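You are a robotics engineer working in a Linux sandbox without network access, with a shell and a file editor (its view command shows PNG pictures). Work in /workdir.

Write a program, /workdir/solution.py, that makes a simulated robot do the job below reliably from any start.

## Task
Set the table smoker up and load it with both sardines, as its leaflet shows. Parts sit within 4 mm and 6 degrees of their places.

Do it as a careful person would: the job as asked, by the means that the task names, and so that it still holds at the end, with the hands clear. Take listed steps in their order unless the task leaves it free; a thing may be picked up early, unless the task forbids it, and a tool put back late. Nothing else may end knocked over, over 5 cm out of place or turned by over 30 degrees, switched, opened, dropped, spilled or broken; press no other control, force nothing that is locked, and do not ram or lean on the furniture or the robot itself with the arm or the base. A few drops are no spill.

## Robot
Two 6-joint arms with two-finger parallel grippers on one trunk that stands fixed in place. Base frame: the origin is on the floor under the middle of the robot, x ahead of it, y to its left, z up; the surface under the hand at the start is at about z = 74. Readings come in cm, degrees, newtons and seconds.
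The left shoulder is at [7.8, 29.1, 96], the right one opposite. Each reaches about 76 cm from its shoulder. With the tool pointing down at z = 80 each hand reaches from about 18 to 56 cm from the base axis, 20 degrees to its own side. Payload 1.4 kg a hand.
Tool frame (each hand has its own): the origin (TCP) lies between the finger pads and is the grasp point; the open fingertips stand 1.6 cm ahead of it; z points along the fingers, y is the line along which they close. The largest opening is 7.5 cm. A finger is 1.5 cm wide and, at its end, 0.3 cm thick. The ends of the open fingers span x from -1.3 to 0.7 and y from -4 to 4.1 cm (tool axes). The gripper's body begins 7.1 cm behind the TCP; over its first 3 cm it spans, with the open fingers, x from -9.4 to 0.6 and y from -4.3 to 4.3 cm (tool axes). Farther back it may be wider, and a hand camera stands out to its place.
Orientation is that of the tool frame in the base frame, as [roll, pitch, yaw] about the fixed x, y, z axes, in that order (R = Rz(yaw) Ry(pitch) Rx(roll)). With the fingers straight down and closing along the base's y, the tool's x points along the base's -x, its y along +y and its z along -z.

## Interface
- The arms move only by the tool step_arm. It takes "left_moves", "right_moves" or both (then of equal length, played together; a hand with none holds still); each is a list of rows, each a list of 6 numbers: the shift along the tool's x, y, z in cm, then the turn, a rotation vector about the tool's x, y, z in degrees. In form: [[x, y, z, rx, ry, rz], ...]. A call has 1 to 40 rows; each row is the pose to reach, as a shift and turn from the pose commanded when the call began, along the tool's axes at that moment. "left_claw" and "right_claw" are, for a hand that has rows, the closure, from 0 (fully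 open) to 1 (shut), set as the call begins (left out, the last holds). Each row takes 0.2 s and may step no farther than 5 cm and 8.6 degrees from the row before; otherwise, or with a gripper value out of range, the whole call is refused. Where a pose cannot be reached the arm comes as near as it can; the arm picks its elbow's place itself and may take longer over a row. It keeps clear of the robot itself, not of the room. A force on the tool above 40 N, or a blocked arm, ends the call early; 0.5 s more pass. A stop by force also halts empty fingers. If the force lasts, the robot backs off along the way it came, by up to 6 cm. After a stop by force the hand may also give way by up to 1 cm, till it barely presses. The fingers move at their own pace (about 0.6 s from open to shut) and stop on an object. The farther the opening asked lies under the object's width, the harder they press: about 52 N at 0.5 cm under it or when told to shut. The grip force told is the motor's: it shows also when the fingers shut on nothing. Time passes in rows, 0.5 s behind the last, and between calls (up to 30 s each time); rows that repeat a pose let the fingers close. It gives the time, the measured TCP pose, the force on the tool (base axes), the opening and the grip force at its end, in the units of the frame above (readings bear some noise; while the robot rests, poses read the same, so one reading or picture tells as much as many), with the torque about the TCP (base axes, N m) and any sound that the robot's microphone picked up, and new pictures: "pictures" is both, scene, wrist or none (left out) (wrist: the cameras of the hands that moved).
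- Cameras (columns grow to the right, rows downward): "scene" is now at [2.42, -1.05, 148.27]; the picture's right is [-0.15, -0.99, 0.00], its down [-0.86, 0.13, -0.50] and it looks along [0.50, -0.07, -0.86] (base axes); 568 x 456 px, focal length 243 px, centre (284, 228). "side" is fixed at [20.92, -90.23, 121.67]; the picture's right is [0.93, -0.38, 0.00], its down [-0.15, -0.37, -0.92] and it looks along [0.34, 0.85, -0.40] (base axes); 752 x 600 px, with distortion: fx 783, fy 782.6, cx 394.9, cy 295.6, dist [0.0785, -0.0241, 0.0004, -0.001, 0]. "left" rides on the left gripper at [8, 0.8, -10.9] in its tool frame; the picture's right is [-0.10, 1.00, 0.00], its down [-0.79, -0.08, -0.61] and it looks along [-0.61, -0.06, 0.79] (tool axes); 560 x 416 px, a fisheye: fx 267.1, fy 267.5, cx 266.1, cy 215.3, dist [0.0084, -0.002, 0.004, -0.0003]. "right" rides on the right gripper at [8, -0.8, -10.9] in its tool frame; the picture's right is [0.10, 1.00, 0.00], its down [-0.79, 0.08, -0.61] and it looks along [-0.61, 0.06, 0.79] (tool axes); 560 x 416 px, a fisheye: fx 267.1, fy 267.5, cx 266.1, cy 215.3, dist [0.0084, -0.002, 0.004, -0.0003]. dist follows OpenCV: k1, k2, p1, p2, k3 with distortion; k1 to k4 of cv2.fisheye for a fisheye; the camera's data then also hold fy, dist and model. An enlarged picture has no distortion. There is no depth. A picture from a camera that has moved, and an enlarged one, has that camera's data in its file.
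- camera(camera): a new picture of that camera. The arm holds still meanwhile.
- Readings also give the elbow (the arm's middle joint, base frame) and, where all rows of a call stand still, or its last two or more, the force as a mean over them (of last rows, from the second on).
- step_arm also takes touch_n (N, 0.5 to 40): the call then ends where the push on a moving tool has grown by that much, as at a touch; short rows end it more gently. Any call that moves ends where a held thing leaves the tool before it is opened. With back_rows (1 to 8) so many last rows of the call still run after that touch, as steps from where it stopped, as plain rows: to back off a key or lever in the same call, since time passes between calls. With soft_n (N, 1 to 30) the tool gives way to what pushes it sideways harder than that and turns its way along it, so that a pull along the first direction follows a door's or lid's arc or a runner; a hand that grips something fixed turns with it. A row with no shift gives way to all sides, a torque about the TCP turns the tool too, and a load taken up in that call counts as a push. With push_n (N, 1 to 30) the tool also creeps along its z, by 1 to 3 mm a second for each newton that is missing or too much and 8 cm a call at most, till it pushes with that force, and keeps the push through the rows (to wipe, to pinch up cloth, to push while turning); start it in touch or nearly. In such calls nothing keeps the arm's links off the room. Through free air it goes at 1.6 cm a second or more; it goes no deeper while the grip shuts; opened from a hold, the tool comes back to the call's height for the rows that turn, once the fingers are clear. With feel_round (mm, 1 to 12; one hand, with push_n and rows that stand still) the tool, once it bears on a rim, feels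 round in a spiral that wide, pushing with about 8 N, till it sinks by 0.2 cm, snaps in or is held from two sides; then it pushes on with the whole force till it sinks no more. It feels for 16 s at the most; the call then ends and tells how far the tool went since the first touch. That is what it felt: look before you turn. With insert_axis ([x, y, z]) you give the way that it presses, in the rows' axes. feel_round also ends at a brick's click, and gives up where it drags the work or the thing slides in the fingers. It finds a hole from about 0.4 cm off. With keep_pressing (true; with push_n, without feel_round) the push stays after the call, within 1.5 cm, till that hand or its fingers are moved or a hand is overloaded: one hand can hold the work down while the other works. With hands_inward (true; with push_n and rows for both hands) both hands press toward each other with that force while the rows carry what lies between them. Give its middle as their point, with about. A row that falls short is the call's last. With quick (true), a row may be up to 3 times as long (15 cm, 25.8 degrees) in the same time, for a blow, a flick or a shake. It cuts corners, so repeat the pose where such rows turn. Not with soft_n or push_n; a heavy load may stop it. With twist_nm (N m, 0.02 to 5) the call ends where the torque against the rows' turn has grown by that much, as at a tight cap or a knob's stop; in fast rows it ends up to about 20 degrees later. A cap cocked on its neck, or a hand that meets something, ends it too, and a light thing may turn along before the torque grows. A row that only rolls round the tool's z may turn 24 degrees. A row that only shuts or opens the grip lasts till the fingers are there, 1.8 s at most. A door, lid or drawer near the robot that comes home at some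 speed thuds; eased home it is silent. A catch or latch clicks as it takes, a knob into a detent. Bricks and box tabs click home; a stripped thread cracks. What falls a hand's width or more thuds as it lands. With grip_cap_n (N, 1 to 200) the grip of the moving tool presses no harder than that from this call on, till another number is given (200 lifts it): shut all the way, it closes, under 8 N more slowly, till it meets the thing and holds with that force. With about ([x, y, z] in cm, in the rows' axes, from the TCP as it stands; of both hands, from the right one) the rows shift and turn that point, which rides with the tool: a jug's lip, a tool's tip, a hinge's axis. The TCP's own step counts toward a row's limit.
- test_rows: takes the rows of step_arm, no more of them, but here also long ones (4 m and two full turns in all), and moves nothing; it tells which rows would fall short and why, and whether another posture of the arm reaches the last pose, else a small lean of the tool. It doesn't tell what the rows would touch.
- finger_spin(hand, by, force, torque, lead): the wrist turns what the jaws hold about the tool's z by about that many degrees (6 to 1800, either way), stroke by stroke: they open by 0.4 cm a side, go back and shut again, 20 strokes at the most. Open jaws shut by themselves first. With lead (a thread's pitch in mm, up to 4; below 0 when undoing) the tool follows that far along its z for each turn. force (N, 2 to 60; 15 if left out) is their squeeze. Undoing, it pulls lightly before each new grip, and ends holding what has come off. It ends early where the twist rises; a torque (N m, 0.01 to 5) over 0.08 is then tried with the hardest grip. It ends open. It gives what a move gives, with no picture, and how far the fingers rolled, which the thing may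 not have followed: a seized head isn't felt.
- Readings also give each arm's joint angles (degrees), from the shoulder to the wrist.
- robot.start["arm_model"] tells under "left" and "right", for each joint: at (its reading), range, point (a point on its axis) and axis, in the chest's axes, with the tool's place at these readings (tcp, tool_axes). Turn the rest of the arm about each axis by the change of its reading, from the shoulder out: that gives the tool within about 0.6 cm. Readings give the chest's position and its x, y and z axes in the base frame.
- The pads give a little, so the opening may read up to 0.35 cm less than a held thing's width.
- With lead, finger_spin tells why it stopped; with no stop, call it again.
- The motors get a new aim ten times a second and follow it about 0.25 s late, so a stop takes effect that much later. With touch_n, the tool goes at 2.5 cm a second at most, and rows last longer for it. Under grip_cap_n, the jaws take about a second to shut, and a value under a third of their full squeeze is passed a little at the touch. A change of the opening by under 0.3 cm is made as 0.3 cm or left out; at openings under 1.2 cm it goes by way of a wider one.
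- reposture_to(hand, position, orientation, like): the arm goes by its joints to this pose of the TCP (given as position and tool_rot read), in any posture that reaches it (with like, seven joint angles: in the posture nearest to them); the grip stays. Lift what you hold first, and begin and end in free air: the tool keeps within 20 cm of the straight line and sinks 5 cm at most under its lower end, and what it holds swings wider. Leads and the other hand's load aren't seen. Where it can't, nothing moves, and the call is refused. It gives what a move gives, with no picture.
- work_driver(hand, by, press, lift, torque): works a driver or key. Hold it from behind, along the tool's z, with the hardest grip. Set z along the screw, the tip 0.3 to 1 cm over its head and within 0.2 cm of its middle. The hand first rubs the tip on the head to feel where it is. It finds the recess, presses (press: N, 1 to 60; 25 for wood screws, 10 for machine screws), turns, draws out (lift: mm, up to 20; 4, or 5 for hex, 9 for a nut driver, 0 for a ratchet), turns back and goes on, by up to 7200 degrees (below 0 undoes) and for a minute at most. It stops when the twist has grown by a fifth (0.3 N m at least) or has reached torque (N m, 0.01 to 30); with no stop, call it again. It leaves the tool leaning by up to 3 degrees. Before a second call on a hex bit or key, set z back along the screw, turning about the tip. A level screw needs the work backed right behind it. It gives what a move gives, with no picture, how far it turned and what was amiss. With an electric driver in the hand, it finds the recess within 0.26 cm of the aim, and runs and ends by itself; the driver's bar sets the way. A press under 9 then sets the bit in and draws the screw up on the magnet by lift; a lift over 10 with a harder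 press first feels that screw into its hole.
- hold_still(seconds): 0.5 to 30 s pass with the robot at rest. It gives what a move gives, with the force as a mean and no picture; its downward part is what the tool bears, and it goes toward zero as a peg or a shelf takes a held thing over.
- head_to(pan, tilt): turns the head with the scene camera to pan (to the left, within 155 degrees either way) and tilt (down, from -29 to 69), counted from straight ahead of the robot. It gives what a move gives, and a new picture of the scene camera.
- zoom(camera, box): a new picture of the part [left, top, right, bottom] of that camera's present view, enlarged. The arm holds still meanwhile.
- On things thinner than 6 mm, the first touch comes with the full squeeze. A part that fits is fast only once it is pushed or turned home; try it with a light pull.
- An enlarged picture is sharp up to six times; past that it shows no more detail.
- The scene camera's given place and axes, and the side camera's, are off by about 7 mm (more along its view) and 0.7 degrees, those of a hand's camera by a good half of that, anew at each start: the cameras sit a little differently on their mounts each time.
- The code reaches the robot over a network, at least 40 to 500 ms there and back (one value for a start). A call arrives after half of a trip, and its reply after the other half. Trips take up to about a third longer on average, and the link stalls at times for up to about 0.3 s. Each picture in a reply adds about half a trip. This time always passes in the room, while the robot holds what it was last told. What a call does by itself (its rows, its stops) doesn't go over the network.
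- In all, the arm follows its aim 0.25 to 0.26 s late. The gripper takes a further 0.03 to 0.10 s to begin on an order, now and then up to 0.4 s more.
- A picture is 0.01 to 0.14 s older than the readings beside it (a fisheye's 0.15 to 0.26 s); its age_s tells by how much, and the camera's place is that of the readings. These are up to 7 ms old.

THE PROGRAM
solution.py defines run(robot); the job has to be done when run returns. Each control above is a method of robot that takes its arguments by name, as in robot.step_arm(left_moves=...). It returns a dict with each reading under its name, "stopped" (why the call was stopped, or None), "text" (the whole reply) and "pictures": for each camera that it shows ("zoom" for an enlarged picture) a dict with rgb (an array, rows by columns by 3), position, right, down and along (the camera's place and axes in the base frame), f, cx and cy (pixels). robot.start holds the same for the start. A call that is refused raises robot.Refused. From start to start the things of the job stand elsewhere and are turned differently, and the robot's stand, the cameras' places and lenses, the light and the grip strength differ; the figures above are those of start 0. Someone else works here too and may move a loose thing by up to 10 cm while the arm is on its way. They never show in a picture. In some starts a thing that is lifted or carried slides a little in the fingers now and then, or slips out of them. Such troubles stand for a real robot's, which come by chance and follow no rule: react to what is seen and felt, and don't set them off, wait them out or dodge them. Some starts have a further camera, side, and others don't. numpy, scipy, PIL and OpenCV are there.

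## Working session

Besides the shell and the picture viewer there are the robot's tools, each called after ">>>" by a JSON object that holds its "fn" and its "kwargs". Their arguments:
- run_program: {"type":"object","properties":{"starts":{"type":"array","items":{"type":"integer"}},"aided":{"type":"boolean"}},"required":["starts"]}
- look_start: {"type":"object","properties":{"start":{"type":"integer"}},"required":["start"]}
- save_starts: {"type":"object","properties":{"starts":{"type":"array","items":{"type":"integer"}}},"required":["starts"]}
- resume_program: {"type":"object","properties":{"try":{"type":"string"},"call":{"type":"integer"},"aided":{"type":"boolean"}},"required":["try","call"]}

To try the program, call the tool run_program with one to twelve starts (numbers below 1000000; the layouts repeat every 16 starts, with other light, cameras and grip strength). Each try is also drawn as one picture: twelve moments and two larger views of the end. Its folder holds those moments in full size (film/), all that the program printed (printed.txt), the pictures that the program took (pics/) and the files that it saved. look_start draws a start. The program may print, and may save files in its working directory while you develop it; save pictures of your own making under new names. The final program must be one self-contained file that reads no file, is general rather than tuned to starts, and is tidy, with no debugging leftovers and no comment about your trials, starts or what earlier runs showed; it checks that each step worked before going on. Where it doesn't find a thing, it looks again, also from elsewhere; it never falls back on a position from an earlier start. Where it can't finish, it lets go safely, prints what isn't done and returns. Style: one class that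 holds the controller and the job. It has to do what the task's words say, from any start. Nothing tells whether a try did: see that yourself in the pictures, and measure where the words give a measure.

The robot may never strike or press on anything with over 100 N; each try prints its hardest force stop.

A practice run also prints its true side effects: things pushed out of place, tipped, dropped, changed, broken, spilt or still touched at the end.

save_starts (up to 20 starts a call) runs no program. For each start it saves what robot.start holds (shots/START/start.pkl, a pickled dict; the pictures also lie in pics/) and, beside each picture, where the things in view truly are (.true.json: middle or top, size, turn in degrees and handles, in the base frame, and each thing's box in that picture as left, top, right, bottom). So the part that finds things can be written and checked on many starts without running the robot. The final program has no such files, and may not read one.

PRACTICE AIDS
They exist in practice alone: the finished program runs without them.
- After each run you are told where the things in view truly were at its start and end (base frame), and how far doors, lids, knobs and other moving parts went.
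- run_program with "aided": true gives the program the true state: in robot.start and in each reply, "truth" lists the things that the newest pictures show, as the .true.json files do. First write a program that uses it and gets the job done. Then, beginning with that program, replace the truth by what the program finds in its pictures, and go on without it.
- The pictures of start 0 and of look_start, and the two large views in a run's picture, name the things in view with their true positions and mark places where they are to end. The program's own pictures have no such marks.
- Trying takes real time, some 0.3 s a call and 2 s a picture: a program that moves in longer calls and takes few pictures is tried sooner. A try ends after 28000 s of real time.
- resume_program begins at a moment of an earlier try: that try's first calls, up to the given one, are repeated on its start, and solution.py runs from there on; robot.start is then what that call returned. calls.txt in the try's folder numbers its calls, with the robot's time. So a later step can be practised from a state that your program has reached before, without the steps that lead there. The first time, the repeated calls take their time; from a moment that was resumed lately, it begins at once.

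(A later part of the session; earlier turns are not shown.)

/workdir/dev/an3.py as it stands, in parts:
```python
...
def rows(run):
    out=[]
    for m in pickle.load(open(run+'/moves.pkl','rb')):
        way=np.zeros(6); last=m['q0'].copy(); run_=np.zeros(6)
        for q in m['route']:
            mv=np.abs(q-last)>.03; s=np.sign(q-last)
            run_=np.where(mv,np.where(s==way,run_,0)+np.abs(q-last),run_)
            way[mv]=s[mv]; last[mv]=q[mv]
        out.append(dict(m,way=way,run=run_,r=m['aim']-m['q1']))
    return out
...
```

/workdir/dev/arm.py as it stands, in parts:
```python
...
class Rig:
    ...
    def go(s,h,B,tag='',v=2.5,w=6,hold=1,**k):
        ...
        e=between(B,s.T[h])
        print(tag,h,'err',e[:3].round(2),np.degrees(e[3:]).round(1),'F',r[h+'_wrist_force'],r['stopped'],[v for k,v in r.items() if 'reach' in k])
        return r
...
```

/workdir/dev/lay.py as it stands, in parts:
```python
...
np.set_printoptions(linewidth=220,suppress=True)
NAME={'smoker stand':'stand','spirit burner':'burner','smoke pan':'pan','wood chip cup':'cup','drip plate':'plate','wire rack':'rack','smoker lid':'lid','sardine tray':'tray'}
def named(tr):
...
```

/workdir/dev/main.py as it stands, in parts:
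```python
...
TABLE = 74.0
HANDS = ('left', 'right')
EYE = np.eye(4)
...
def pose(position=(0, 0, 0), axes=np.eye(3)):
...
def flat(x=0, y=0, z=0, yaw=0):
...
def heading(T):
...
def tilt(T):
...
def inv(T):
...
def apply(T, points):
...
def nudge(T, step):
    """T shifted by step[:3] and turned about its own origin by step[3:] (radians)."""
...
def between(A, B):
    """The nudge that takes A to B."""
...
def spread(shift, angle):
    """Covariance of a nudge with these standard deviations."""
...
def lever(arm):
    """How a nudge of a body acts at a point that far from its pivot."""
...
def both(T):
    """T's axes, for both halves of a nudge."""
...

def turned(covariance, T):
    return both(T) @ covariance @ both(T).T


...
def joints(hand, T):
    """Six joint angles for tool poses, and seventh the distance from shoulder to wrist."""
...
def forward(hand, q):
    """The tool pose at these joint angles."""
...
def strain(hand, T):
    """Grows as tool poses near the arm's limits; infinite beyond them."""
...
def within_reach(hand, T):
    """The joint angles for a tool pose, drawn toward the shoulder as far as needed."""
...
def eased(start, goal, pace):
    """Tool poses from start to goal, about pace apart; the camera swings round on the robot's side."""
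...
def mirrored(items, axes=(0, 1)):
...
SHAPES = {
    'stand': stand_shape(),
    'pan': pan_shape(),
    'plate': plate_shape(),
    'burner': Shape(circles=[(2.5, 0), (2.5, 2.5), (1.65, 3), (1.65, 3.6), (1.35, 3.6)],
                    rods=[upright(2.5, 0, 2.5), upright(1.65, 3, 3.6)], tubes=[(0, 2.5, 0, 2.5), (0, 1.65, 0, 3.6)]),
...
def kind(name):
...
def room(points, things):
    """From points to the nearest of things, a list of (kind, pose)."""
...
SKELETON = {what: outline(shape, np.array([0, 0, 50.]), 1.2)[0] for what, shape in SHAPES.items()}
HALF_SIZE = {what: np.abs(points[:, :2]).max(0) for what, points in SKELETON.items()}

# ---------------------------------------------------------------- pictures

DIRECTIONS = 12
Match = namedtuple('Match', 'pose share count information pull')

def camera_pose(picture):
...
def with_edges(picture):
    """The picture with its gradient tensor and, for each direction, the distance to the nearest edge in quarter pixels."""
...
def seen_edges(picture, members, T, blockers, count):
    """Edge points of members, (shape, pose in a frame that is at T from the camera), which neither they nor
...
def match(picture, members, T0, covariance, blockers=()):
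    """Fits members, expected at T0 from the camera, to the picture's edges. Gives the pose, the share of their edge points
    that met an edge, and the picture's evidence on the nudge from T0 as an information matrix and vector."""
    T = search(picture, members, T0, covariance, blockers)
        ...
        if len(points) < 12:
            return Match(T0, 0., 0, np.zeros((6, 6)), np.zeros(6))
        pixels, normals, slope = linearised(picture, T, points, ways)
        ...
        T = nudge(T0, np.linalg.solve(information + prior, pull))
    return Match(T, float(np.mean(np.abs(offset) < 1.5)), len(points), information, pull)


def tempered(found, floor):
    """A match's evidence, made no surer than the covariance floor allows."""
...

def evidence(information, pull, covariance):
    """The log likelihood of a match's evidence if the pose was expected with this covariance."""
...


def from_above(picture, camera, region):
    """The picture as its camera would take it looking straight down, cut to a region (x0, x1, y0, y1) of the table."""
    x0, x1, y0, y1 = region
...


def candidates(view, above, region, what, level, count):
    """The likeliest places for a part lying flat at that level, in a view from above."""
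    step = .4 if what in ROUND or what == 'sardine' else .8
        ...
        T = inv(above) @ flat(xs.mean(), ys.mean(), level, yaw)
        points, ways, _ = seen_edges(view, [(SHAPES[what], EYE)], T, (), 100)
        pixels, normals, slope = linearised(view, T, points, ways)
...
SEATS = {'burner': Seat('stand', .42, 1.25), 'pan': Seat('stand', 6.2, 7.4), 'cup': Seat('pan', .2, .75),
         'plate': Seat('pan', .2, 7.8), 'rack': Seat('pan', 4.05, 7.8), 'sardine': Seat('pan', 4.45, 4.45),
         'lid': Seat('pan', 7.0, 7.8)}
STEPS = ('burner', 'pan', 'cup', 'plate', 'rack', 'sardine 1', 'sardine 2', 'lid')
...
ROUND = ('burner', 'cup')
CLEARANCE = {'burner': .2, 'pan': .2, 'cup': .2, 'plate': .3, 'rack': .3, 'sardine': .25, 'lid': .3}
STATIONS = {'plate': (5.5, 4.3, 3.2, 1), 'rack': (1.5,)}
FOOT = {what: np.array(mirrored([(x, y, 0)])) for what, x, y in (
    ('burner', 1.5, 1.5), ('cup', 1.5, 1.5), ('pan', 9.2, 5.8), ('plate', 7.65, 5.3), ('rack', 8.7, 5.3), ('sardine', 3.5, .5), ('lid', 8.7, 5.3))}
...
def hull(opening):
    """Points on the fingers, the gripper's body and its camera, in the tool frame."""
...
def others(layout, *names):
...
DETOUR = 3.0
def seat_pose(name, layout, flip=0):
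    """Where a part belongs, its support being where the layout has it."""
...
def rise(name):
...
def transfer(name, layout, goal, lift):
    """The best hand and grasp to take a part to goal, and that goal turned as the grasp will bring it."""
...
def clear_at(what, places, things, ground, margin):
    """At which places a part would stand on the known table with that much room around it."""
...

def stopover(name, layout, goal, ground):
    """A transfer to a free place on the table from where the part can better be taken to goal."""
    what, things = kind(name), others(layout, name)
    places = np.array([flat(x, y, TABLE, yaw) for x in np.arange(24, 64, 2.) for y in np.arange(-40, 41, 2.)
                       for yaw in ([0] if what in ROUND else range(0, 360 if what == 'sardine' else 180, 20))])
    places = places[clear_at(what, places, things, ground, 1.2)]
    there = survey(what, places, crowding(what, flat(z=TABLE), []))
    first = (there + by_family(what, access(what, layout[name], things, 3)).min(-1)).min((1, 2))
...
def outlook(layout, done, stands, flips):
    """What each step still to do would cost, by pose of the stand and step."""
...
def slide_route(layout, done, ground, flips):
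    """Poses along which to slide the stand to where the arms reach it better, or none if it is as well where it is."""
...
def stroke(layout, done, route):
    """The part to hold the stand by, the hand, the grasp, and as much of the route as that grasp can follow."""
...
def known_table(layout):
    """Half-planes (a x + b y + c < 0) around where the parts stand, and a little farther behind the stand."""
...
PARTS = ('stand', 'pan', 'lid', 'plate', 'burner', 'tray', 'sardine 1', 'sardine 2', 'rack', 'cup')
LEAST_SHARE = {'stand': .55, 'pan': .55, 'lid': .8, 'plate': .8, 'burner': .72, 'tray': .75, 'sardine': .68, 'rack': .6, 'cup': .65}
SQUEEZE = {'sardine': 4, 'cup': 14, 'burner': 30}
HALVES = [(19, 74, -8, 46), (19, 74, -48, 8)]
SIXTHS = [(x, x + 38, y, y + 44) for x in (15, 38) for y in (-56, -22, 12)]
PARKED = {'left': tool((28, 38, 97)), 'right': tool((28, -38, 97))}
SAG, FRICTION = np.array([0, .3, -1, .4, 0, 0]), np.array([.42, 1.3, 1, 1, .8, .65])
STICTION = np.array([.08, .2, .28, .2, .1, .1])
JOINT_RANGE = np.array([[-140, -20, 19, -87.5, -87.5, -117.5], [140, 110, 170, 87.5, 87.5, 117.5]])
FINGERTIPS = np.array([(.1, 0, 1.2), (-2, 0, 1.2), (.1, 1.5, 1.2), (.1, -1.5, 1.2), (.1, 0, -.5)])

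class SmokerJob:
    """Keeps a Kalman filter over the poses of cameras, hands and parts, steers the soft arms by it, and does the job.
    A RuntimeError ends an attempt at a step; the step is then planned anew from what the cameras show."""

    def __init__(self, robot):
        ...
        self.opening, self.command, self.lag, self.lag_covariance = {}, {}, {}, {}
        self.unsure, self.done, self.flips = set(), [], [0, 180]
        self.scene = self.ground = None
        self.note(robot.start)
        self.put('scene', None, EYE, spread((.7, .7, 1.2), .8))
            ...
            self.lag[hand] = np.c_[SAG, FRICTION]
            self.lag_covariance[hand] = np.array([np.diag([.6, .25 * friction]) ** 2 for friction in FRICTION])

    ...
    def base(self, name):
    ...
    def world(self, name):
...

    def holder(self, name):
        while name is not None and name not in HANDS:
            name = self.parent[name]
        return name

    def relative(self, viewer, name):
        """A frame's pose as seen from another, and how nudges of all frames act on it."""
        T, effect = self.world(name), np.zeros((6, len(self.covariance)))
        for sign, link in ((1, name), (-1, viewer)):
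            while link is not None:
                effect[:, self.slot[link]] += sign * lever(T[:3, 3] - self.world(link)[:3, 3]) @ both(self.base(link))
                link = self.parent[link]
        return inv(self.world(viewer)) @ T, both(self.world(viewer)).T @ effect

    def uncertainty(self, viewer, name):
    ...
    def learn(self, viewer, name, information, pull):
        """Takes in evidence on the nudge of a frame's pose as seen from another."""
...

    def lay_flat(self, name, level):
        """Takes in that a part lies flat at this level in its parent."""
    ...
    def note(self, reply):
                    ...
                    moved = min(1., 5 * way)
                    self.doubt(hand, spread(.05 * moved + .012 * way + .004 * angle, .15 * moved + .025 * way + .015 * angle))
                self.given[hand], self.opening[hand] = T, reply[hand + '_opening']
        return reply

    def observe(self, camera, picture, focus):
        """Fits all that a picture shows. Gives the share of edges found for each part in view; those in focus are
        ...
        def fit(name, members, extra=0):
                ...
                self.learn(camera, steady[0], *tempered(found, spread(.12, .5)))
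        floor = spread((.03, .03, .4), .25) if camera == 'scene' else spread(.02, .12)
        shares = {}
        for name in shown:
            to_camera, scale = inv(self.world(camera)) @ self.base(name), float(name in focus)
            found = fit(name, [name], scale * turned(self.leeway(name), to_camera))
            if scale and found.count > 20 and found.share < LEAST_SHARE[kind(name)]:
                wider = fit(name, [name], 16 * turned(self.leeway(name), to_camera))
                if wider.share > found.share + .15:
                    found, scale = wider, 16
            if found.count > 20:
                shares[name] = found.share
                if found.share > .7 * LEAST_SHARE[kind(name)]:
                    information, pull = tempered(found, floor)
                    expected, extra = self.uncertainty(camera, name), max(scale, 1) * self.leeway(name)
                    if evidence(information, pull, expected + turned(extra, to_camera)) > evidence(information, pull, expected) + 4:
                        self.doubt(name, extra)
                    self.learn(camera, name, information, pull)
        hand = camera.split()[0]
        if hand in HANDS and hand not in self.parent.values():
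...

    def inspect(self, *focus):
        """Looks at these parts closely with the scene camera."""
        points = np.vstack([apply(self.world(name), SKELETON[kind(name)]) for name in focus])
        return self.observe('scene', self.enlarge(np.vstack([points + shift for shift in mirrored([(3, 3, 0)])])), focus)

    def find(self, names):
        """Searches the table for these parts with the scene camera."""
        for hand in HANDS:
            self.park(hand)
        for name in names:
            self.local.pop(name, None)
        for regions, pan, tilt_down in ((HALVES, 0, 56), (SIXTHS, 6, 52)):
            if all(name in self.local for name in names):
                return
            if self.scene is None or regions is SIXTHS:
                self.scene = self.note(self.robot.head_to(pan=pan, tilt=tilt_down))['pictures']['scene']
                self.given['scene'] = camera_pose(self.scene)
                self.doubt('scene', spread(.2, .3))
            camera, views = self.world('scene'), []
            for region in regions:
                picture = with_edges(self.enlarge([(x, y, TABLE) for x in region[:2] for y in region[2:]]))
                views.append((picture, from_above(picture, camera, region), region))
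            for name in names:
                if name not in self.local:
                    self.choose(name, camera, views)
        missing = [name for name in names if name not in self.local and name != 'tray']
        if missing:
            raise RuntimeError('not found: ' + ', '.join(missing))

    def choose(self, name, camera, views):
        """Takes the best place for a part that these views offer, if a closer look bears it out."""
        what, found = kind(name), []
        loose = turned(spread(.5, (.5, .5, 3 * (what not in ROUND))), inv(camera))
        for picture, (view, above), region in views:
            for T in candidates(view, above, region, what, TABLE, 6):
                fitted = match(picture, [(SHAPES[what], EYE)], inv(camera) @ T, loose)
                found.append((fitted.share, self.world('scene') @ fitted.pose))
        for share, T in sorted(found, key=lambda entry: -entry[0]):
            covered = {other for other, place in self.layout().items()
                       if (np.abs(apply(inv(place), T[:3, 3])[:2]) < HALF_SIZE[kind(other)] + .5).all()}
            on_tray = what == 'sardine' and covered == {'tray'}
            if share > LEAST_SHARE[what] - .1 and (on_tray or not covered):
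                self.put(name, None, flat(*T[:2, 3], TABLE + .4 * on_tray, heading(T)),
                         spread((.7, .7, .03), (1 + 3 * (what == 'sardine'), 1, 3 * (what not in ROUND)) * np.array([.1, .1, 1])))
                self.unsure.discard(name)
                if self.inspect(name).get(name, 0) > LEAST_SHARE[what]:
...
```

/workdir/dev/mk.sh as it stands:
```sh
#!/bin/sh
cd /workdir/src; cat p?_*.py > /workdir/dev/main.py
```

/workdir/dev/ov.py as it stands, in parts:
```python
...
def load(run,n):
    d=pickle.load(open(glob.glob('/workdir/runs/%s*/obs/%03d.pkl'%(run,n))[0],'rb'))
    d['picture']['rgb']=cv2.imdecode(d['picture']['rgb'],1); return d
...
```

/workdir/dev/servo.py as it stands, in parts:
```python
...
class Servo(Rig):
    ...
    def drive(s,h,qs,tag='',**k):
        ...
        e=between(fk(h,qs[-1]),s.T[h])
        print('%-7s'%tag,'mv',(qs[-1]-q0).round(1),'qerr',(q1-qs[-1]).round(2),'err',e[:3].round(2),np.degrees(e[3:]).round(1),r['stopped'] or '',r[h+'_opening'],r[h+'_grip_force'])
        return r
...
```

```bash
cd /workdir; python3 - <<'E'
import re
p='src/p3_vision.py'; s=open(p).read()
s=s.replace("Match = namedtuple('Match', 'pose share count information pull')","Match = namedtuple('Match', 'pose share score count information pull')")
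s=s.replace("return Match(T0, 0., 0, np.zeros((6, 6)), np.zeros(6))","return Match(T0, 0., 0., 0, np.zeros((6, 6)), np.zeros(6))")
s=s.replace("return Match(T, float(np.mean(np.abs(offset) < 1.5)), len(points), information, pull)","return Match(T, np.mean(np.abs(offset) < 1.5), np.mean(1 / (1 + offset ** 2)), len(points), information, pull)")
s=s.replace("""Gives the pose, the share of their edge points
    that met an edge, and the picture's evidence on the nudge from T0 as an information matrix and vector.""","""Gives the pose, the share of their edge
    points that met an edge, a finer score, and the evidence on the nudge from T0 as an information matrix and vector.""")
a=s.index("def evidence("); b=s.index("def from_above(")
s=s[:a]+s[b:]
s=s.replace('''def candidates(view, above, region, what, level, count):
    """The likeliest places for a part lying flat at that level, in a view from above."""''','''def candidates(view, above, region, what, members, level, count):
    """The likeliest places for a part, with what it bears, lying flat at that level, in a view from above."""''')
s=s.replace("points, ways, _ = seen_edges(view, [(SHAPES[what], EYE)], T, (), 100)","points, ways, _ = seen_edges(view, members, T, (), 100)")
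open(p,'w').write(s)
p='src/p4_plan.py'; s=open(p).read()
s=s.replace("STATIONS = {'plate': (5.5, 4.3, 3.2, 1), 'rack': (1.5,)}","LOWER_GATES = {'plate': (3.85, 0), 'rack': (0,)}")
s=s.replace('''def stopover(name, layout, goal, ground):
    """A transfer to a free place on the table from where the part can better be taken to goal."""
    what, things = kind(name), others(layout, name)
    places = np.array([flat(x, y, TABLE, yaw) for x in np.arange(24, 64, 2.) for y in np.arange(-40, 41, 2.)
                       for yaw in ([0] if what in ROUND else range(0, 360 if what == 'sardine' else 180, 20))])
    places = places[clear_at(what, places, things, ground, 1.2)]
''','''def free_places(name, layout, ground, yaws):
    places = np.array([flat(x, y, TABLE, yaw) for x in np.arange(24, 64, 2.) for y in np.arange(-40, 41, 2.) for yaw in yaws])
    return places[clear_at(kind(name), places, others(layout, name), ground, 1.2)]


def resting_place(name, layout, ground, hand, grasp, near):
    """A free place on the table, not far from near, where the hand can put down what it holds."""
    places = free_places(name, layout, ground, heading(near) + np.arange(0, 360, 20))
    costs = strain(hand, places @ grasp.pose) + .1 * np.linalg.norm(places[:, :2, 3] - near[:2, 3], axis=1)
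    for index in np.argsort(costs)[:200]:
        if costs[index] < np.inf and room(apply(places[index] @ grasp.pose, hull(grasp.opening)), others(layout, name)).min() > .8:
            return places[index]
    return near


def stopover(name, layout, goal, ground):
    """A transfer to a free place on the table from where the part can better be taken to goal."""
    what, things = kind(name), others(layout, name)
    places = free_places(name, layout, ground, [0] if what in ROUND else range(0, 360 if what == 'sardine' else 180, 20))
''')
open(p,'w').write(s)

p='src/p5_job.py'; s=open(p).read()
s=s.replace("""SAG, FRICTION = np.array([0, .3, -1, .4, 0, 0]), np.array([.42, 1.3, 1, 1, .8, .65])""",
"""WEIGHT = {'burner': 1.2, 'pan': 4.5, 'cup': .3, 'plate': 3, 'rack': 1, 'sardine': .3, 'lid': 4, 'stand': 0}
GIVE = np.degrees(.01) / np.array([80, 80, 80, 10, 10, 10])  # degrees that a joint yields to one N cm
SAG, FRICTION = np.array([0, -.1, -.3, 0, 0, 0]), np.array([.36, 1.55, 1.05, .8, .75, .55])""")
s=s.replace("""        self.unsure, self.done, self.flips = set(), [], [0, 180]
""","""        self.unsure, self.done, self.flips = set(), [], [0, 180]
        self.hold = None
""")
s=s.replace("np.diag([.6, .25 * friction]) ** 2","np.diag([.6, .2 * friction]) ** 2")
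# observe
a=s.index("        floor = spread((.03, .03, .4), .25)"); b=s.index("        hand = camera.split()[0]")
s=s[:a]+'''        floor = spread((.03, .03, .4), .25) if camera == 'scene' else spread(.02, .12)
        shares = {}
        for name in shown:
            found, extra, least = fit(name, [name]), 0, LEAST_SHARE[kind(name)]
            if found.count > 20:
                if name in focus and (camera != 'scene' or not self.holder(name)):
                    for scale, margin in ((1, .06), (16, .15)):
                        if scale == 1 or found.share < least:
                            leeway = scale * self.leeway(name)
                            looser = fit(name, [name], turned(leeway, inv(self.world(camera)) @ self.base(name)))
                            if looser.score > found.score + margin:
                                found, extra = looser, leeway
                shares[name] = found.share
                if found.share > .7 * least:
                    self.doubt(name, extra)
                    self.learn(camera, name, *tempered(found, floor))
'''+s[b:]
s=s.replace("""                    self.doubt(hand, spread(.05 * moved + .012 * way + .004 * angle, .15 * moved + .025 * way + .015 * angle))
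""","""                    self.doubt(hand, spread(.05 * moved + .012 * way + .004 * angle, .15 * moved + .025 * way + .015 * angle))
                    for name in self.layout():
                        if self.parent[name] == hand:
                            self.doubt(name, .002 * moved * self.leeway(name))
""")
a=s.index("    def find(self, names):")
s=s[:a]+'''    def find(self, names):
        """Searches the table for these parts, each with what it bears, with the scene camera."""
        groups = {name: {part: self.relative(name, part)[0] for part in self.layout() if name in self.chain(part)} for name in names}
        before = self.layout()
        for part in itertools.chain(*groups.values()):
            del self.local[part]
        for regions, pan, tilt_down in ((HALVES, 0, 56), (SIXTHS, 6, 52)):
            if all(name in self.local for name in names):
                break
            if self.scene is None or regions is SIXTHS:
                self.scene = self.note(self.robot.head_to(pan=pan, tilt=tilt_down))['pictures']['scene']
                self.given['scene'] = camera_pose(self.scene)
                self.doubt('scene', spread(.2, .3))
            camera, views = self.world('scene'), []
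            for region in regions:
                picture = with_edges(self.enlarge([(x, y, TABLE) for x in region[:2] for y in region[2:]]))
                views.append((picture, from_above(picture, camera, region), region))
            for name in names:
                if name not in self.local:
                    self.choose(name, groups[name] or {name: EYE}, before.get(name), camera, views)
        return [name for name in names if name not in self.local]

    def choose(self, name, group, before, camera, views):
        """Takes the best place for a part that these views offer, if a closer look bears it out."""
        what, found = kind(name), []
        members = [(SHAPES[kind(part)], T) for part, T in group.items()]
        loose = spread((.5, .5, .05), (.3, .3, 3 * (what not in ROUND)))
        for picture, (view, above), region in views:
            for T in candidates(view, above, region, what, members, TABLE, 6):
                fitted = match(picture, members, inv(camera) @ T, turned(loose + spread(.3, .3), inv(camera)))
                found.append((fitted.share, self.world('scene') @ fitted.pose))
        for share, T in sorted(found, key=lambda entry: -entry[0]):
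            covered = {other for other, place in self.layout().items() if not self.holder(other)
                       and (np.abs(apply(inv(place), T[:3, 3])[:2]) < HALF_SIZE[kind(other)] + .5).all()}
            on_tray = what == 'sardine' and covered == {'tray'}
            if share > LEAST_SHARE[what] - .1 and (on_tray or not covered):
                eye, level = self.world('scene'), TABLE + .4 * on_tray
                T = flat(*(T[:2, 3] + (eye[:2, 3] - T[:2, 3]) * (level - T[2, 3]) / (eye[2, 3] - T[2, 3])), level, heading(T))
                if len(group) > 1 and abs(heading(inv(before) @ T)) > 90:
                    T = T @ flat(yaw=180)
                picture = self.close_up([(name, T)])
                if what == 'sardine':
                    edges, wide = with_edges(picture), turned(4 * loose, inv(eye))
                    fits = [match(edges, members, inv(eye) @ T @ flat(yaw=flip), wide) for flip in (0, 180)]
                    T = eye @ max(fits, key=lambda fit: fit.score).pose
                self.put(name, None, flat(*T[:2, 3], level, heading(T)), spread((.7, .7, .03), (.1 + (what == 'sardine'), .1, 3 * (what not in ROUND))))
                for part in list(group)[1:]:
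                    self.put(part, name, group[part], spread(.05, .3))
                self.unsure.discard(name)
                if max(self.observe('scene', picture, [name]).get(part, 0) - LEAST_SHARE[kind(part)] for part in group) > 0:
                    return
                for part in group:
                    del self.local[part]

    # ------------------------------------------------------------ moving

    def sag(self, hand, q):
        """How far the joints yield to the load at these angles."""
        if self.hold is None or self.parent[self.hold.name] != hand:
            return np.zeros(6)
        heights = [(forward(hand, q + step) @ self.local[self.hold.name])[2, 3] for step in np.vstack([np.zeros(6), np.eye(6)])]
        return -WEIGHT[kind(self.hold.name)] * GIVE * np.degrees(np.array(heights[1:]) - heights[0])

    def drive(self, hand, route):
        """Leads the joints along a route of readings. Each joint's aim is set beyond its goal by its sag and its
        friction, and both are learnt from where the moves end."""
        start, aim = joints(hand, self.given[hand])[:6], joints(hand, self.command[hand])[:6]
        lag, aims, way, last = self.lag[hand], [], np.zeros(6), start.copy()
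        for q in route:
            moving = np.abs(q - last) > .03
            way[moving], last[moving] = np.sign(q - last)[moving], q[moving]
            aim = np.where((way != 0) | (len(route) > 6), q - self.sag(hand, q) + lag[:, 0] + way * lag[:, 1], aim)
            aims.append(aim)
        self.send(hand, aims)
        end = joints(hand, self.given[hand])[:6]
        far, short = np.abs(end - start)[1:4].sum(), aim - end + self.sag(hand, end)
        for j, covariance in enumerate(self.lag_covariance[hand]):
            covariance += np.diag([.05 + (.012 if j in (1, 2, 3) else .004) * far, .01 + .002 * far]) ** 2
            if way[j]:
                seen = np.array([1, way[j]])
                gain = covariance @ seen / (seen @ covariance @ seen + STICTION[j] ** 2)
                lag[j] += gain * (short[j] - seen @ lag[j])
                covariance -= np.outer(gain, seen @ covariance)
        lag[:, 1] = np.clip(lag[:, 1], .55 * FRICTION, 1.6 * FRICTION)

    def send(self, hand, aims):
        """Commands these joint angles one after another, in rows short enough."""
        poses = [self.command[hand]]
        for aim in aims:
            start, step = poses[-1], between(poses[-1], forward(hand, np.clip(aim, *JOINT_RANGE)))
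            count = int(max(np.linalg.norm(step[:3]) / 4.5, np.degrees(np.linalg.norm(step[3:])) / 8)) + 1
            poses += [nudge(start, step * (index + 1) / count) for index in range(count)]
        poses = poses[1:] + poses[-1:]
        for first in range(0, len(poses), 40):
            steps = [between(EYE, inv(self.command[hand]) @ T) for T in poses[first:first + 40]]
            rows = [[float(value) for value in np.r_[step[:3], np.degrees(step[3:])]] for step in steps]
            reply = self.note(self.robot.step_arm(**{hand + '_moves': rows}))
            self.command[hand] = poses[first:first + 40][-1]
            if reply['stopped']:
                self.command[hand] = self.given[hand]
                self.lag_covariance[hand][:, 0, 0] += 1
                raise RuntimeError(f"the {hand} hand was stopped: {reply['stopped']}")

    def grip(self, hand, opening, squeeze=200):
        rows = [[0.] * 6] * (10 if squeeze < 200 else 4)
        closure = float(np.clip(1 - opening / 7.5, 0, 1))
        self.note(self.robot.step_arm(**{hand + '_moves': rows, hand + '_claw': closure}, grip_cap_n=squeeze))

    def move(self, hand, *goals, pace=2.0):
        """Takes the true tool through these poses, easing in and out of each."""
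        route, start = [], self.world(hand)
        for goal in goals:
            route += [within_reach(hand, T @ inv(self.local[hand])) for T in eased(start, goal, pace)]
            start = goal
        self.drive(hand, route)

    def travel(self, hand, goal):
        """Goes up, across just high enough to clear everything, and down to goal."""
        start, load = self.world(hand), [name for name in self.layout() if self.holder(name) == hand]
        points = np.vstack([hull(self.opening[hand])] + [apply(inv(start) @ self.world(name), SKELETON[kind(name)]) for name in load])
        across = np.array(eased(flat(z=-start[2, 3]) @ start, flat(z=-goal[2, 3]) @ goal, 2))
        swept, things = apply(across, points), others(self.layout(), *load)
        beyond = (swept[..., :2] @ self.ground[:, :2].T + self.ground[:, 2])[..., self.ground[:, 0] > -.5].max(-1) > 2
        berth = 2.2 + 2 * np.sqrt(self.uncertainty(None, hand)[2, 2])
        height = max(min(start[2, 3], goal[2, 3]), TABLE + berth - (swept[..., 2] - TALLEST * (beyond | (not load))).min())
        while room(swept + [0, 0, height], things).min() < berth:
            height += .5
        self.move(hand, *(flat(z=max(0, height - T[2, 3])) @ T for T in (start, goal)), goal, pace=2.0 if load else 3.0)

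    def park(self, hand):
        """Takes a hand out of the way. The last bit goes by reposture_to, after which its command is known for sure."""
        if self.command[hand] is not PARKED[hand]:
            if self.ground is not None:
                self.travel(hand, PARKED[hand])
            orientation = Rotation.from_matrix(PARKED[hand][:3, :3]).as_euler('xyz', degrees=True)
            self.note(self.robot.reposture_to(hand=hand, position=PARKED[hand][:3, 3].tolist(), orientation=orientation.tolist()))
            self.command[hand], self.lag[hand][:, 0] = PARKED[hand], SAG

    def miss(self, frame, points, goal):
        """How far points of a frame are from where they would be with the frame at goal."""
        return apply(goal, points) - apply(self.world(frame), points)

    def is_near(self, frame, points, goal, sideways, upright=np.inf):
        shifts = self.miss(frame, points, goal)
        return np.linalg.norm(shifts[:, :2], axis=1).max() < sideways and abs(shifts[:, 2].mean()) < upright and np.ptp(shifts[:, 2]) < 2 * upright

    def trim(self, frame, points, goal, upright_weight):
        """Shifts points of a hand or its load toward goal by a small step, turning only joints that are worth their stiction."""
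        hand, shifts, weights = self.holder(frame), self.miss(frame, points, goal), np.array([1, 1, upright_weight])
        riding = apply(inv(self.given[hand]) @ self.world(frame), points)
        q = joints(hand, self.given[hand])[:6]
        places = [apply(forward(hand, q + step), riding) for step in np.vstack([np.zeros(6), .01 * np.eye(6)])]
        slope = np.stack([((place - places[0]) * weights).ravel() / .01 for place in places[1:]], 1)
        slope, wanted = np.vstack([slope, .04 * np.eye(6)]), np.r_[(shifts * weights).ravel(), np.zeros(6)]
        plans = []
        for used in map(np.array, itertools.product((False, True), repeat=6)):
            if used.any():
                step = np.zeros(6)
                step[used] = np.linalg.lstsq(slope[:, used], wanted, rcond=None)[0]
                plans.append((((slope @ step - wanted) ** 2).sum() + .5 * ((slope * STICTION)[:, used] ** 2).sum(), step))
        step = min(plans, key=lambda plan: plan[0])[1]
        self.drive(hand, [q + step * share for share in (.3, .7, 1)])

    def steer(self, frame, points, goal, watch, sideways):
        """Brings points of a hand or its load to goal() by the arm's readings, till watch() no longer shows a miss."""
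        for _ in range(3):
            for _ in range(7):
                if self.is_near(frame, points, goal(), sideways, .3):
                    break
                self.trim(frame, points, goal(), sideways / .3)
            watch()
            if self.is_near(frame, points, goal(), 1.3 * sideways, .4):
                return

    def lower(self, frame, points, above, level, sideways):
        """Lowers points of a hand or its load bit by bit to above(level), keeping them in line. Ends early on contact."""
        hand = self.holder(frame)
        aim, waited, lag = np.inf, 0, self.lag[hand].copy()
        while True:
            height = -self.miss(frame, points, above(0))[:, 2].mean()
            in_line = self.is_near(frame, points, above(0), sideways) or waited == 2
            if height < aim + .25:
                lag = self.lag[hand].copy()
            if height < level + .15 or (in_line and height > aim + .7):
                self.lag[hand] = lag
                return height
            if in_line or aim == np.inf:
                aim = min(aim, height)
                aim -= np.clip(aim - level, .3, .6) * in_line
            waited = (waited + 1) * (not in_line)
            self.trim(frame, points, above(aim), .6)

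    # ------------------------------------------------------------ handling

    def pick(self, name, hand, grasp):
        """Shuts the hand on a part, watching all the way down that the part stays where it was."""
        what, planned = kind(name), self.world(name)

        def above(height):
            return flat(z=height) @ self.world(name) @ grasp.pose

        def watch():
            if self.look(hand, name).get(name, 1) < .7 * LEAST_SHARE[what]:
                raise RuntimeError(f'the {name} is not where it was')
            if np.linalg.norm(self.miss(name, SKELETON[what], planned), axis=1).max() > 3:
                raise RuntimeError(f'the {name} has been moved')

        self.park(HANDS[hand == 'left'])
        wide = min(grasp.opening + 1, 7.5)
        opening = wide if room(apply(above(0), hull(wide)), others(self.layout(), name)).min() > .1 else grasp.opening
        top = 2 * (grasp.centre[2] - (grasp.pose @ [.1, 0, 1.6, 1])[2])
        self.travel(hand, above(7))
        self.grip(hand, opening)
        watch()
        self.move(hand, above(top + 1.3), pace=1.2)
        watch()
        for _ in range(3):
            self.steer(hand, FINGERTIPS, lambda: above(top + .8), watch, .2)
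            if self.lower(hand, FINGERTIPS, above, .05, .22) < .45:
                break
        else:
            raise RuntimeError(f'the fingers do not get round the {name}')
        watch()
        self.hold = Hold(name, hand, grasp, self.world(name))
        self.grip(hand, 0, SQUEEZE.get(what, 200))
        if not self.is_gripping():
            raise RuntimeError(f'the fingers shut to {self.opening[hand]} cm on the {name}')

    def is_gripping(self):
        width = self.hold.grasp.width
        return max(width - .7, .1) < self.opening[self.hold.hand] < width + .4

    def lift(self, name, hand, grasp):
        """Picks a part and takes it up; between the pads it is squared up."""
        self.pick(name, hand, grasp)
        step, square = between(EYE, inv(grasp.pose) @ self.relative(name, hand)[0]), grasp.width < 1
        T = inv(grasp.pose @ nudge(EYE, step * [1, 0, 1, not square, 1, not square]))
        arm = lever(T[:3, 3])
        self.put(name, hand, T, arm @ spread((.15, .08, .15), (1.5, 2, 1.5)) @ arm.T)
        self.lag_covariance[hand][1:5, 0, 0] += .1
        self.move(hand, flat(z=3.5) @ self.world(hand), pace=.9)
        self.watch_load()

    def watch_load(self, *focus):
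        name, hand = self.hold[:2]
        shares = self.look(hand, name, *focus)
        if shares.get(name, 1) < .6 * LEAST_SHARE[kind(name)] or not self.is_gripping():
            raise RuntimeError(f'the {name} is not in the hand as it was')
        for support in focus:
            if max(shares.get(support, 0), self.inspect(name, support).get(support, 1)) < .7 * LEAST_SHARE[support]:
                raise RuntimeError(f'the {support} is not where it was')

    def set_down(self, goal, support):
        """Takes the load to goal: into its seat on the support, or else onto the table."""
        name, hand = self.hold[:2]
        what, place = kind(name), inv(self.world(support)) @ goal
        gates = (SEATS[what].entry - SEATS[what].height, *LOWER_GATES.get(what, ())) if support else (0,)
        clearance, foot = CLEARANCE[what] if support else .5, FOOT[what]

        def above(height):
            T = flat(z=height) @ self.world(support) @ place
            return T @ flat(yaw=heading(inv(T) @ self.world(name)) * (what in ROUND and height < gates[0] + 1))

        def watch():
            self.watch_load(*([support] if support else []))

        self.travel(hand, above(gates[0] + 3) @ inv(self.local[name]))
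        watch()
        self.move(hand, above(gates[0] + 1.4) @ inv(self.local[name]), pace=1)
        watch()
        for _ in range(4):
            for gate, level in zip(gates, [*np.add(gates[1:], .7), 0]):
                self.steer(name, foot, lambda: above(gate + .7), watch, .55 * clearance)
                if self.lower(name, foot, above, level, .65 * clearance) > level + 1:
                    break
            watch()
            if -self.miss(name, foot, above(0))[:, 2].min() < (gates[-1] / 2 + .05 if gates[-1] else 1.2):
                return self.let_go(support)
        raise RuntimeError(f'the {name} does not go into its place')

    def let_go(self, support):
        """Opens the hand and draws it up clear of the part, which stays on its support."""
        (name, hand, grasp, _), self.hold = self.hold, None
        name = 'stand' if self.parent['stand'] == hand else name
        if self.parent[name] == hand:
            self.put(name, support, self.relative(support, name)[0], self.uncertainty(support, name) + spread(.12, 1.2))
            self.unsure.add(name)
        self.grip(hand, min(max(grasp.opening, self.opening[hand] + .6), 7.5))
        self.lag_covariance[hand][1:5, 0, 0] += .1
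        self.move(hand, flat(z=2.5) @ self.world(hand), flat(z=5.5) @ self.world(hand), pace=1.2)
        if support is None:
            self.look(hand, name)

    def settle(self, name, level):
        """Takes a part that was let go as lying flat at this level, if it looks so."""
        if tilt(self.local[name]) < 4 and abs(self.local[name][2, 3] - level) < .35:
            self.lay_flat(name, level)
        self.unsure.discard(name)

    def slide(self, route):
        """Slides the stand over the table along a route of poses."""
        while route:
            name, hand, grasp, part = stroke(self.layout(), self.done, route)
            if not part:
                return
            route = route[len(part):]
            self.pick(name, hand, grasp)
            self.put('stand', hand, self.relative(hand, 'stand')[0], spread(.2, 1.5))
            for goal in part:
                for _ in range(4):
                    step = between(self.world('stand'), goal) * [1, 1, 0, 0, 0, 1]
                    if np.linalg.norm(step[:2]) < .6 and abs(step[5]) < .07:
                        break
                    there = nudge(self.world('stand'), step) @ inv(self.local['stand']) @ inv(self.local[hand])
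                    q, aim = joints(hand, self.given[hand])[:6], joints(hand, self.command[hand])[:6]
                    turns = within_reach(hand, there) - q
                    self.send(hand, [np.clip(aim + turns * share, q + turns - 9, q + turns + 9) for share in (.2, .5, .8, 1)])
                self.look(hand, 'stand')
            self.send(hand, [joints(hand, self.given[hand])[:6] + self.lag[hand][:, 0]])
            self.let_go(None)
            self.lay_flat('stand', TABLE)
            self.unsure.discard('stand')
            self.look(hand, 'stand')

    # ------------------------------------------------------------ the steps

    def offset(self, name):
        """How far a part is from its seat: sideways, in height, in tilt and in heading."""
        goals = [seat_pose(name, self.layout(), flip) for flip in (self.flips if kind(name) == 'sardine' else (0, 180))]
        T = min((inv(goal) @ self.world(name) for goal in goals), key=lambda T: abs(heading(T)))
        return np.linalg.norm(T[:2, 3]), abs(T[2, 3]), tilt(T), abs(heading(T)) * (kind(name) not in ROUND)

    def seated(self, name):
        return (np.array(self.offset(name)) < (.33, .33, 4 + 10 * (kind(name) == 'sardine'), 4.5)).all()

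    def step(self, name):
        """One attempt at a step."""
        layout, support = self.layout(), SEATS[kind(name)].support
        if self.parent[name] is None and (name != 'burner' or transfer(name, layout, seat_pose(name, layout), rise(name)).cost > 2):
            self.slide(slide_route(layout, self.done, self.ground, self.flips))
        layout = self.layout()
        if name == 'sardine 1':
            self.flips = list(outlook(layout, self.done, layout['stand'][None], [0, 180])[1])
        goal = seat_pose(name, layout, self.flips[0] * (kind(name) == 'sardine'))
        plan = transfer(name, layout, goal, rise(name))
        if plan.cost > DETOUR + 1:
            first = stopover(name, layout, goal, self.ground)
            if first.cost + 1.5 < plan.cost:
                self.lift(name, first.hand, first.grasp)
                self.set_down(first.goal, None)
                self.settle(name, TABLE)
                plan = transfer(name, self.layout(), seat_pose(name, self.layout(), self.flips[0] * (kind(name) == 'sardine')), rise(name))
        if plan.cost == np.inf:
            raise RuntimeError(f'no hand reaches the {name} and its seat')
        place = inv(self.world(support)) @ plan.goal
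        self.lift(name, plan.hand, plan.grasp)
        self.set_down(self.world(support) @ place, support)
        self.look(plan.hand, name)
        self.inspect(name, support)
        if not self.seated(name):
            raise RuntimeError(f'the {name} does not sit right')
        self.settle(name, SEATS[kind(name)].height)
        self.done.append(name)

    def take_stock(self):
        """Gets the hands out of the way, looks where everything is, and puts down what a hand still holds."""
        if self.hold and not (self.parent[self.hold.name] in HANDS and self.hold.name != 'stand' and self.is_gripping()):
            self.let_go(None)
        for hand in HANDS:
            self.park(hand)
        loose = [name for name in PARTS if name not in self.local or (name not in self.done and not self.holder(name))]
        missing = self.find([name for name in loose if name not in self.local or not self.is_there(name)])
        if set(missing) - {'tray'}:
            raise RuntimeError('not found: ' + ', '.join(missing))
        if self.ground is None:
            self.ground = known_table(self.layout())
        if self.hold:
            name, hand, grasp, origin = self.hold
            self.watch_load()
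            self.set_down(resting_place(name, self.layout(), self.ground, hand, grasp._replace(pose=inv(self.local[name])), origin), None)
            self.settle(name, TABLE)

    def is_there(self, name):
        shares = self.inspect(name)
        return any(share > LEAST_SHARE[kind(part)] for part, share in shares.items() if name in self.chain(part))

    def run(self):
        for _ in range(4):
            try:
                self.take_stock()
                for name in STEPS:
                    if name not in self.done:
                        self.step(name)
                for hand in HANDS:
                    self.park(hand)
                return
            except (RuntimeError, self.robot.Refused) as trouble:
                print(trouble)


def run(robot):
    SmokerJob(robot).run()
'''
s=s.replace('''    def holder(self, name):
        while name is not None and name not in HANDS:
            name = self.parent[name]
        return name
''','''    def chain(self, name):
        """A frame and all that it rides on."""
        return [] if name is None else [name] + self.chain(self.parent[name])

    def holder(self, name):
        return next((link for link in self.chain(name) if link in HANDS), None)
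''')
s=s.replace('''        for sign, link in ((1, name), (-1, viewer)):
            while link is not None:
                effect[:, self.slot[link]] += sign * lever(T[:3, 3] - self.world(link)[:3, 3]) @ both(self.base(link))
                link = self.parent[link]
''','''        for sign, frame in ((1, name), (-1, viewer)):
            for link in self.chain(frame):
                effect[:, self.slot[link]] += sign * lever(T[:3, 3] - self.world(link)[:3, 3]) @ both(self.base(link))
''')
s=s.replace('''    def inspect(self, *focus):
        """Looks at these parts closely with the scene camera."""
        points = np.vstack([apply(self.world(name), SKELETON[kind(name)]) for name in focus])
        return self.observe('scene', self.enlarge(np.vstack([points + shift for shift in mirrored([(3, 3, 0)])])), focus)
''','''    def close_up(self, parts):
        points = np.vstack([apply(T, SKELETON[kind(name)]) for name, T in parts])
        return self.enlarge(np.vstack([points + shift for shift in mirrored([(3, 3, 0)])]))

    def inspect(self, *focus):
        """Looks at these parts closely with the scene camera."""
        return self.observe('scene', self.close_up([(name, self.world(name)) for name in focus]), focus)
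''')
s=s.replace("HALVES = ","TALLEST = 8\nHALVES = ")
s=s.replace("\n\nclass SmokerJob","Hold = namedtuple('Hold', 'name hand grasp origin')\n\n\nclass SmokerJob")
open(p,'w').write(s)
E
cat > dev/tracer.py <<'E'
"""development wrapper: logs what main.SmokerJob does into trace.txt and a tape for replay"""
import main, pickle, time, traceback, os, builtins
from main import *
np.set_printoptions(linewidth=220,suppress=True)
NAME={'smoker stand':'stand','spirit burner':'burner','smoke pan':'pan','wood chip cup':'cup','drip plate':'plate','wire rack':'rack','smoker lid':'lid','sardine tray':'tray','sardine':'sardine'}
MID={'stand':3.7,'burner':1.8,'pan':3.9,'cup':1,'plate':1.7,'rack':1.5,'sardine':.8,'lid':1.9,'tray':.45}
def f(a,n=2): return '['+' '.join('%.*f'%(n,v) for v in np.ravel(a)).replace('0.','.') +']' if n==2 and np.abs(a).max()<9.9 else '['+' '.join('%.*f'%(n,v) for v in np.ravel(a))+']'
def six(d): return f(d[:3])+f(np.degrees(d[3:]),1)
def lean(g): return -round(np.degrees(np.arcsin(g.pose[2,0])))
def centre(s,n): return apply(s.world(n),[0,0,MID[kind(n)]])
def true_of(s,truth,n):
    c=[t for t in truth or () if NAME.get(t['name'])==kind(n)]
    if not c: return None
    t=min(c,key=lambda t:np.linalg.norm(t['centre']-centre(s,n)))
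    return t if kind(n)!='sardine' or np.linalg.norm(t['centre']-centre(s,n))<4 else None
def rel_error(s,truth,a,b):
    """error of a's place relative to b, in b's axes, and of the relative yaw; true relative place"""
    A,B=true_of(s,truth,a),true_of(s,truth,b)
    if not A or not B: return None
    tr=flat(yaw=-B['yaw'])[:3,:3]@(np.array(A['centre'])-B['centre']); e=flat(yaw=-heading(s.world(b)))[:3,:3]@(centre(s,a)-centre(s,b))
    if abs((B['yaw']-heading(s.world(b))+180)%360-180)>90: tr=tr*[-1,-1,1]
    y=((heading(s.world(a))-heading(s.world(b)))-(A['yaw']-B['yaw'])+90)%180-90
    return np.r_[e-tr,y*(kind(a) not in ROUND)],np.r_[tr[:2],tr[2]+MID[kind(b)]-MID[kind(a)]-SEATS[kind(a)].height,((A['yaw']-B['yaw']+90)%180-90)*(kind(a) not in ROUND),A.get('tilt',0)]
class Traced(SmokerJob):
    def __init__(s,robot):
        s.out=open('trace.txt','w'); s.n=0; s.t0=time.time(); s.clock=0; s.moves=[]; s.events=[]; s.truth=None; s.tape=[]; s.jumps=[]; s.inobs=False; s.trims=0; s.depth=0
        main.print=lambda *a:(s.log('TROUBLE',*a),s.events.append((round(s.clock),str(a[0])[:90])))
        super().__init__(robot)
    def log(s,*a): builtins.print(*a,file=s.out,flush=True)
    def taped(s,op,*a,fn=None):
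        if not s.depth: s.tape.append((op,a,dict(unsure=set(s.unsure),given_scene=s.given.get('scene'),known=set(s.local))))
        s.depth+=1
        try: return fn()
        finally: s.depth-=1
    def note(s,r):
        s.clock=r.get('clock',s.clock); s.reply=r; s.truth=r.get('truth',s.truth)
        odd={k:v for k,v in r.items() if 'reach' in k or 'sound' in k or 'heard' in k or 'micro' in k}
        if odd or r.get('stopped'): s.log('  !!',r.get('stopped'),odd); s.events.append((round(s.clock),str(odd)[:70]))
        return s.taped('note',{k:v for k,v in r.items() if k not in('pictures','text','truth','arm_model')},fn=lambda:SmokerJob.note(s,r))
    def put(s,name,parent,T,c):
        old=s.relative(parent,name)[0] if name in s.local and name in PARTS and not (parent and name in s.chain(parent)) else None
        s.taped('put',name,parent,T,c,old,fn=lambda:SmokerJob.put(s,name,parent,T,c))
    def lay_flat(s,*a): s.taped('lay_flat',*a,fn=lambda:SmokerJob.lay_flat(s,*a))
    def doubt(s,name,c):
        if s.inobs and np.any(c): s.jumps.append(name)
        s.taped('doubt',name,c,fn=lambda:SmokerJob.doubt(s,name,c))
    def look(s,hand,*focus):
        r=s.robot.camera(camera=hand); s.truth=r.get('truth',s.truth)
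        return s.observe(hand+' camera',r['pictures'][hand],focus)
    def enlarge(s,points):
        z=s.robot.zoom
        class R:
            def zoom(_,**k):
                r=z(**k); s.truth=r.get('truth',s.truth); return r
        keep,s.robot=s.robot,R()
        try: return super().enlarge(points)
        finally: s.robot=keep
    def observe(s,camera,picture,focus):
        s.n+=1; before={n:s.world(n) for n in s.local}; s.jumps=[]; s.inobs=True
        state=pickle.dumps({k:getattr(s,k) for k in('parent','local','given','covariance','opening','unsure','done')})
        sh=s.taped('observe',camera,s.n,focus,s.truth,fn=lambda:SmokerJob.observe(s,camera,picture,focus)); s.inobs=False
        os.makedirs('obs',exist_ok=True)
        pickle.dump(dict(camera=camera,picture={k:(v if k!='rgb' else cv2.imencode('.png',v)[1]) for k,v in picture.items()},focus=focus,state=state,after={n:inv(s.world(camera))@s.world(n) for n in s.local},opening=dict(s.opening)),open('obs/%03d.pkl'%s.n,'wb'))
        h=camera.split()[0]
        txt=' '.join('%s%s%s%.0f'%(n[:3]+n[-1]*(' ' in n),'J'*(n in s.jumps),'*' if n in focus else ' ',100*v) for n,v in sh.items() if n in focus or v<.4)
        mv=' '.join(six(between(inv(before[camera])@before[n],inv(s.world(camera))@s.world(n))) for n in focus[:1] if n in s.local)
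        e=rel_error(s,s.truth,*focus) if len(focus)==2 and h=='scene' else None
        s.log('   #%d %s %s %s'%(s.n,h[0],txt,mv),'err'+f(e[0][:3])+'%.1f'%e[0][3] if e else '')
        return sh
    def drive(s,hand,route):
        q0=joints(hand,s.given[hand])[:6]
        super().drive(hand,route)
        q1=joints(hand,s.given[hand])[:6]; e=between(forward(hand,route[-1]),s.given[hand])
        s.moves.append(dict(hand=hand,q0=q0,route=np.array(route),q1=q1,aim=joints(hand,s.command[hand])[:6],free=not getattr(s,'low',0),load=[n for n in PARTS if n in s.local and s.parent[n]==hand],sag=s.sag(hand,q1),F=s.reply.get(hand+'_wrist_force'),lag=s.lag[hand].copy()))
        s.log('     drive' if len(route)==3 else '  move',hand[0],len(route),'dq',f(route[-1]-q0,1),'qerr',f(q1-route[-1],1),'err',f(e[:3]),'F',f(s.reply[hand+'_wrist_force'],0))
    def state(s,frame,points,goal):
        m=s.miss(frame,points,goal); return '%s side %.2f z%s'%(f(m.mean(0)[:2]),np.linalg.norm(m[:,:2],axis=1).max(),f([-m[:,2].max(),-m[:,2].min()]))
    def trim(s,frame,points,goal,w):
        s.trims+=1; super().trim(frame,points,goal,w); s.log('      ->',s.state(frame,points,goal))
    def steer(s,frame,points,goal,watch,a):
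        t=s.trims; super().steer(frame,points,goal,watch,a); s.log(' steer',frame,s.trims-t,s.state(frame,points,goal()))
    def lower(s,frame,points,above,level,a):
        t=s.trims; s.low=1
        try: h=super().lower(frame,points,above,level,a)
        finally: s.low=0
        s.log(' lower',frame,'%.1f'%level,s.trims-t,s.state(frame,points,above(level)),'F',f(s.reply[s.holder(frame)+'_wrist_force'],0)); return h
    def grip(s,hand,opening,*a):
        super().grip(hand,opening,*a); s.log('  grip',hand,'%.1f'%opening,'->',s.opening[hand],s.reply[hand+'_grip_force'])
    def pick(s,name,hand,grasp):
        s.log('PICK',name,hand,'lean',lean(grasp),f(grasp.centre,1),'side %.0f'%heading(s.world(name)@grasp.pose),'t=%.0f'%s.clock)
        return super().pick(name,hand,grasp)
    def set_down(s,goal,support):
        s.log('SET',s.hold.name,support,f(goal[:3,3],1),'strain %.1f'%strain(s.hold.hand,goal@inv(s.local[s.hold.name])))
        return super().set_down(goal,support)
    def slide(s,route):
        if route: s.log('SLIDE',len(route),f(s.world('stand')[:2,3],1),'%.0f'%heading(s.world('stand')),'->',f(route[-1][:2,3],1),'%.0f'%heading(route[-1]))
        super().slide(route)
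        if route: s.log('SLID',f(s.world('stand')[:2,3],1),'%.0f'%heading(s.world('stand')))
    def seated(s,name):
        e=rel_error(s,s.truth,name,SEATS[kind(name)].support)
        s.log('SEATED?',name,f(s.offset(name)),'true '+f(e[1],1)+' err'+f(e[0]) if e else ''); return super().seated(name)
    def find(s,names):
        r=super().find(names); s.log('FOUND',' '.join('%s%s%.0f'%(n[:3],f(s.world(n)[:2,3],0),heading(s.world(n))) for n in names if n in s.local),'missing',r); return r
def run(robot):
    j=Traced(robot)
    try: j.run()
    except Exception:
        j.log(traceback.format_exc()); print(traceback.format_exc()[-400:])
    j.log('END')
    pickle.dump(j.moves,open('moves.pkl','wb')); pickle.dump((j.tape,{h:j.given[h+' camera'] for h in HANDS}),open('tape.pkl','wb'))
    print('done',len(j.done),'looks',j.n,'real %.0f'%(time.time()-j.t0),j.events)
E
cat > dev/tr.sh <<'E'
#!/bin/sh
# tr.sh run level [from-pattern] [lines]; level 0: steps, 1: +steer/lower, 2: +looks/moves, 3: all
case $2 in 0) F='^[A-Z]\|^  !!';; 1) F='^[^ ]\|^ [^ ]\|^  !!\|J\*';; 2) F='^ \{0,3\}[^ ]';; *) F='.';; esac
awk -v p="${3:-FOUND}" 'index($0,p){f=1} f' /workdir/runs/$1*/trace.txt | grep "$F" | cut -c1-170 | head -${4:-90}
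E
sh dev/mk.sh; cd dev; python3 -c "import tracer"; df -h /workdir | tail -1; du -sh ../runs
```

```text
/dev/vda        252G  2.1G   80G   3% /
573M	../runs
```

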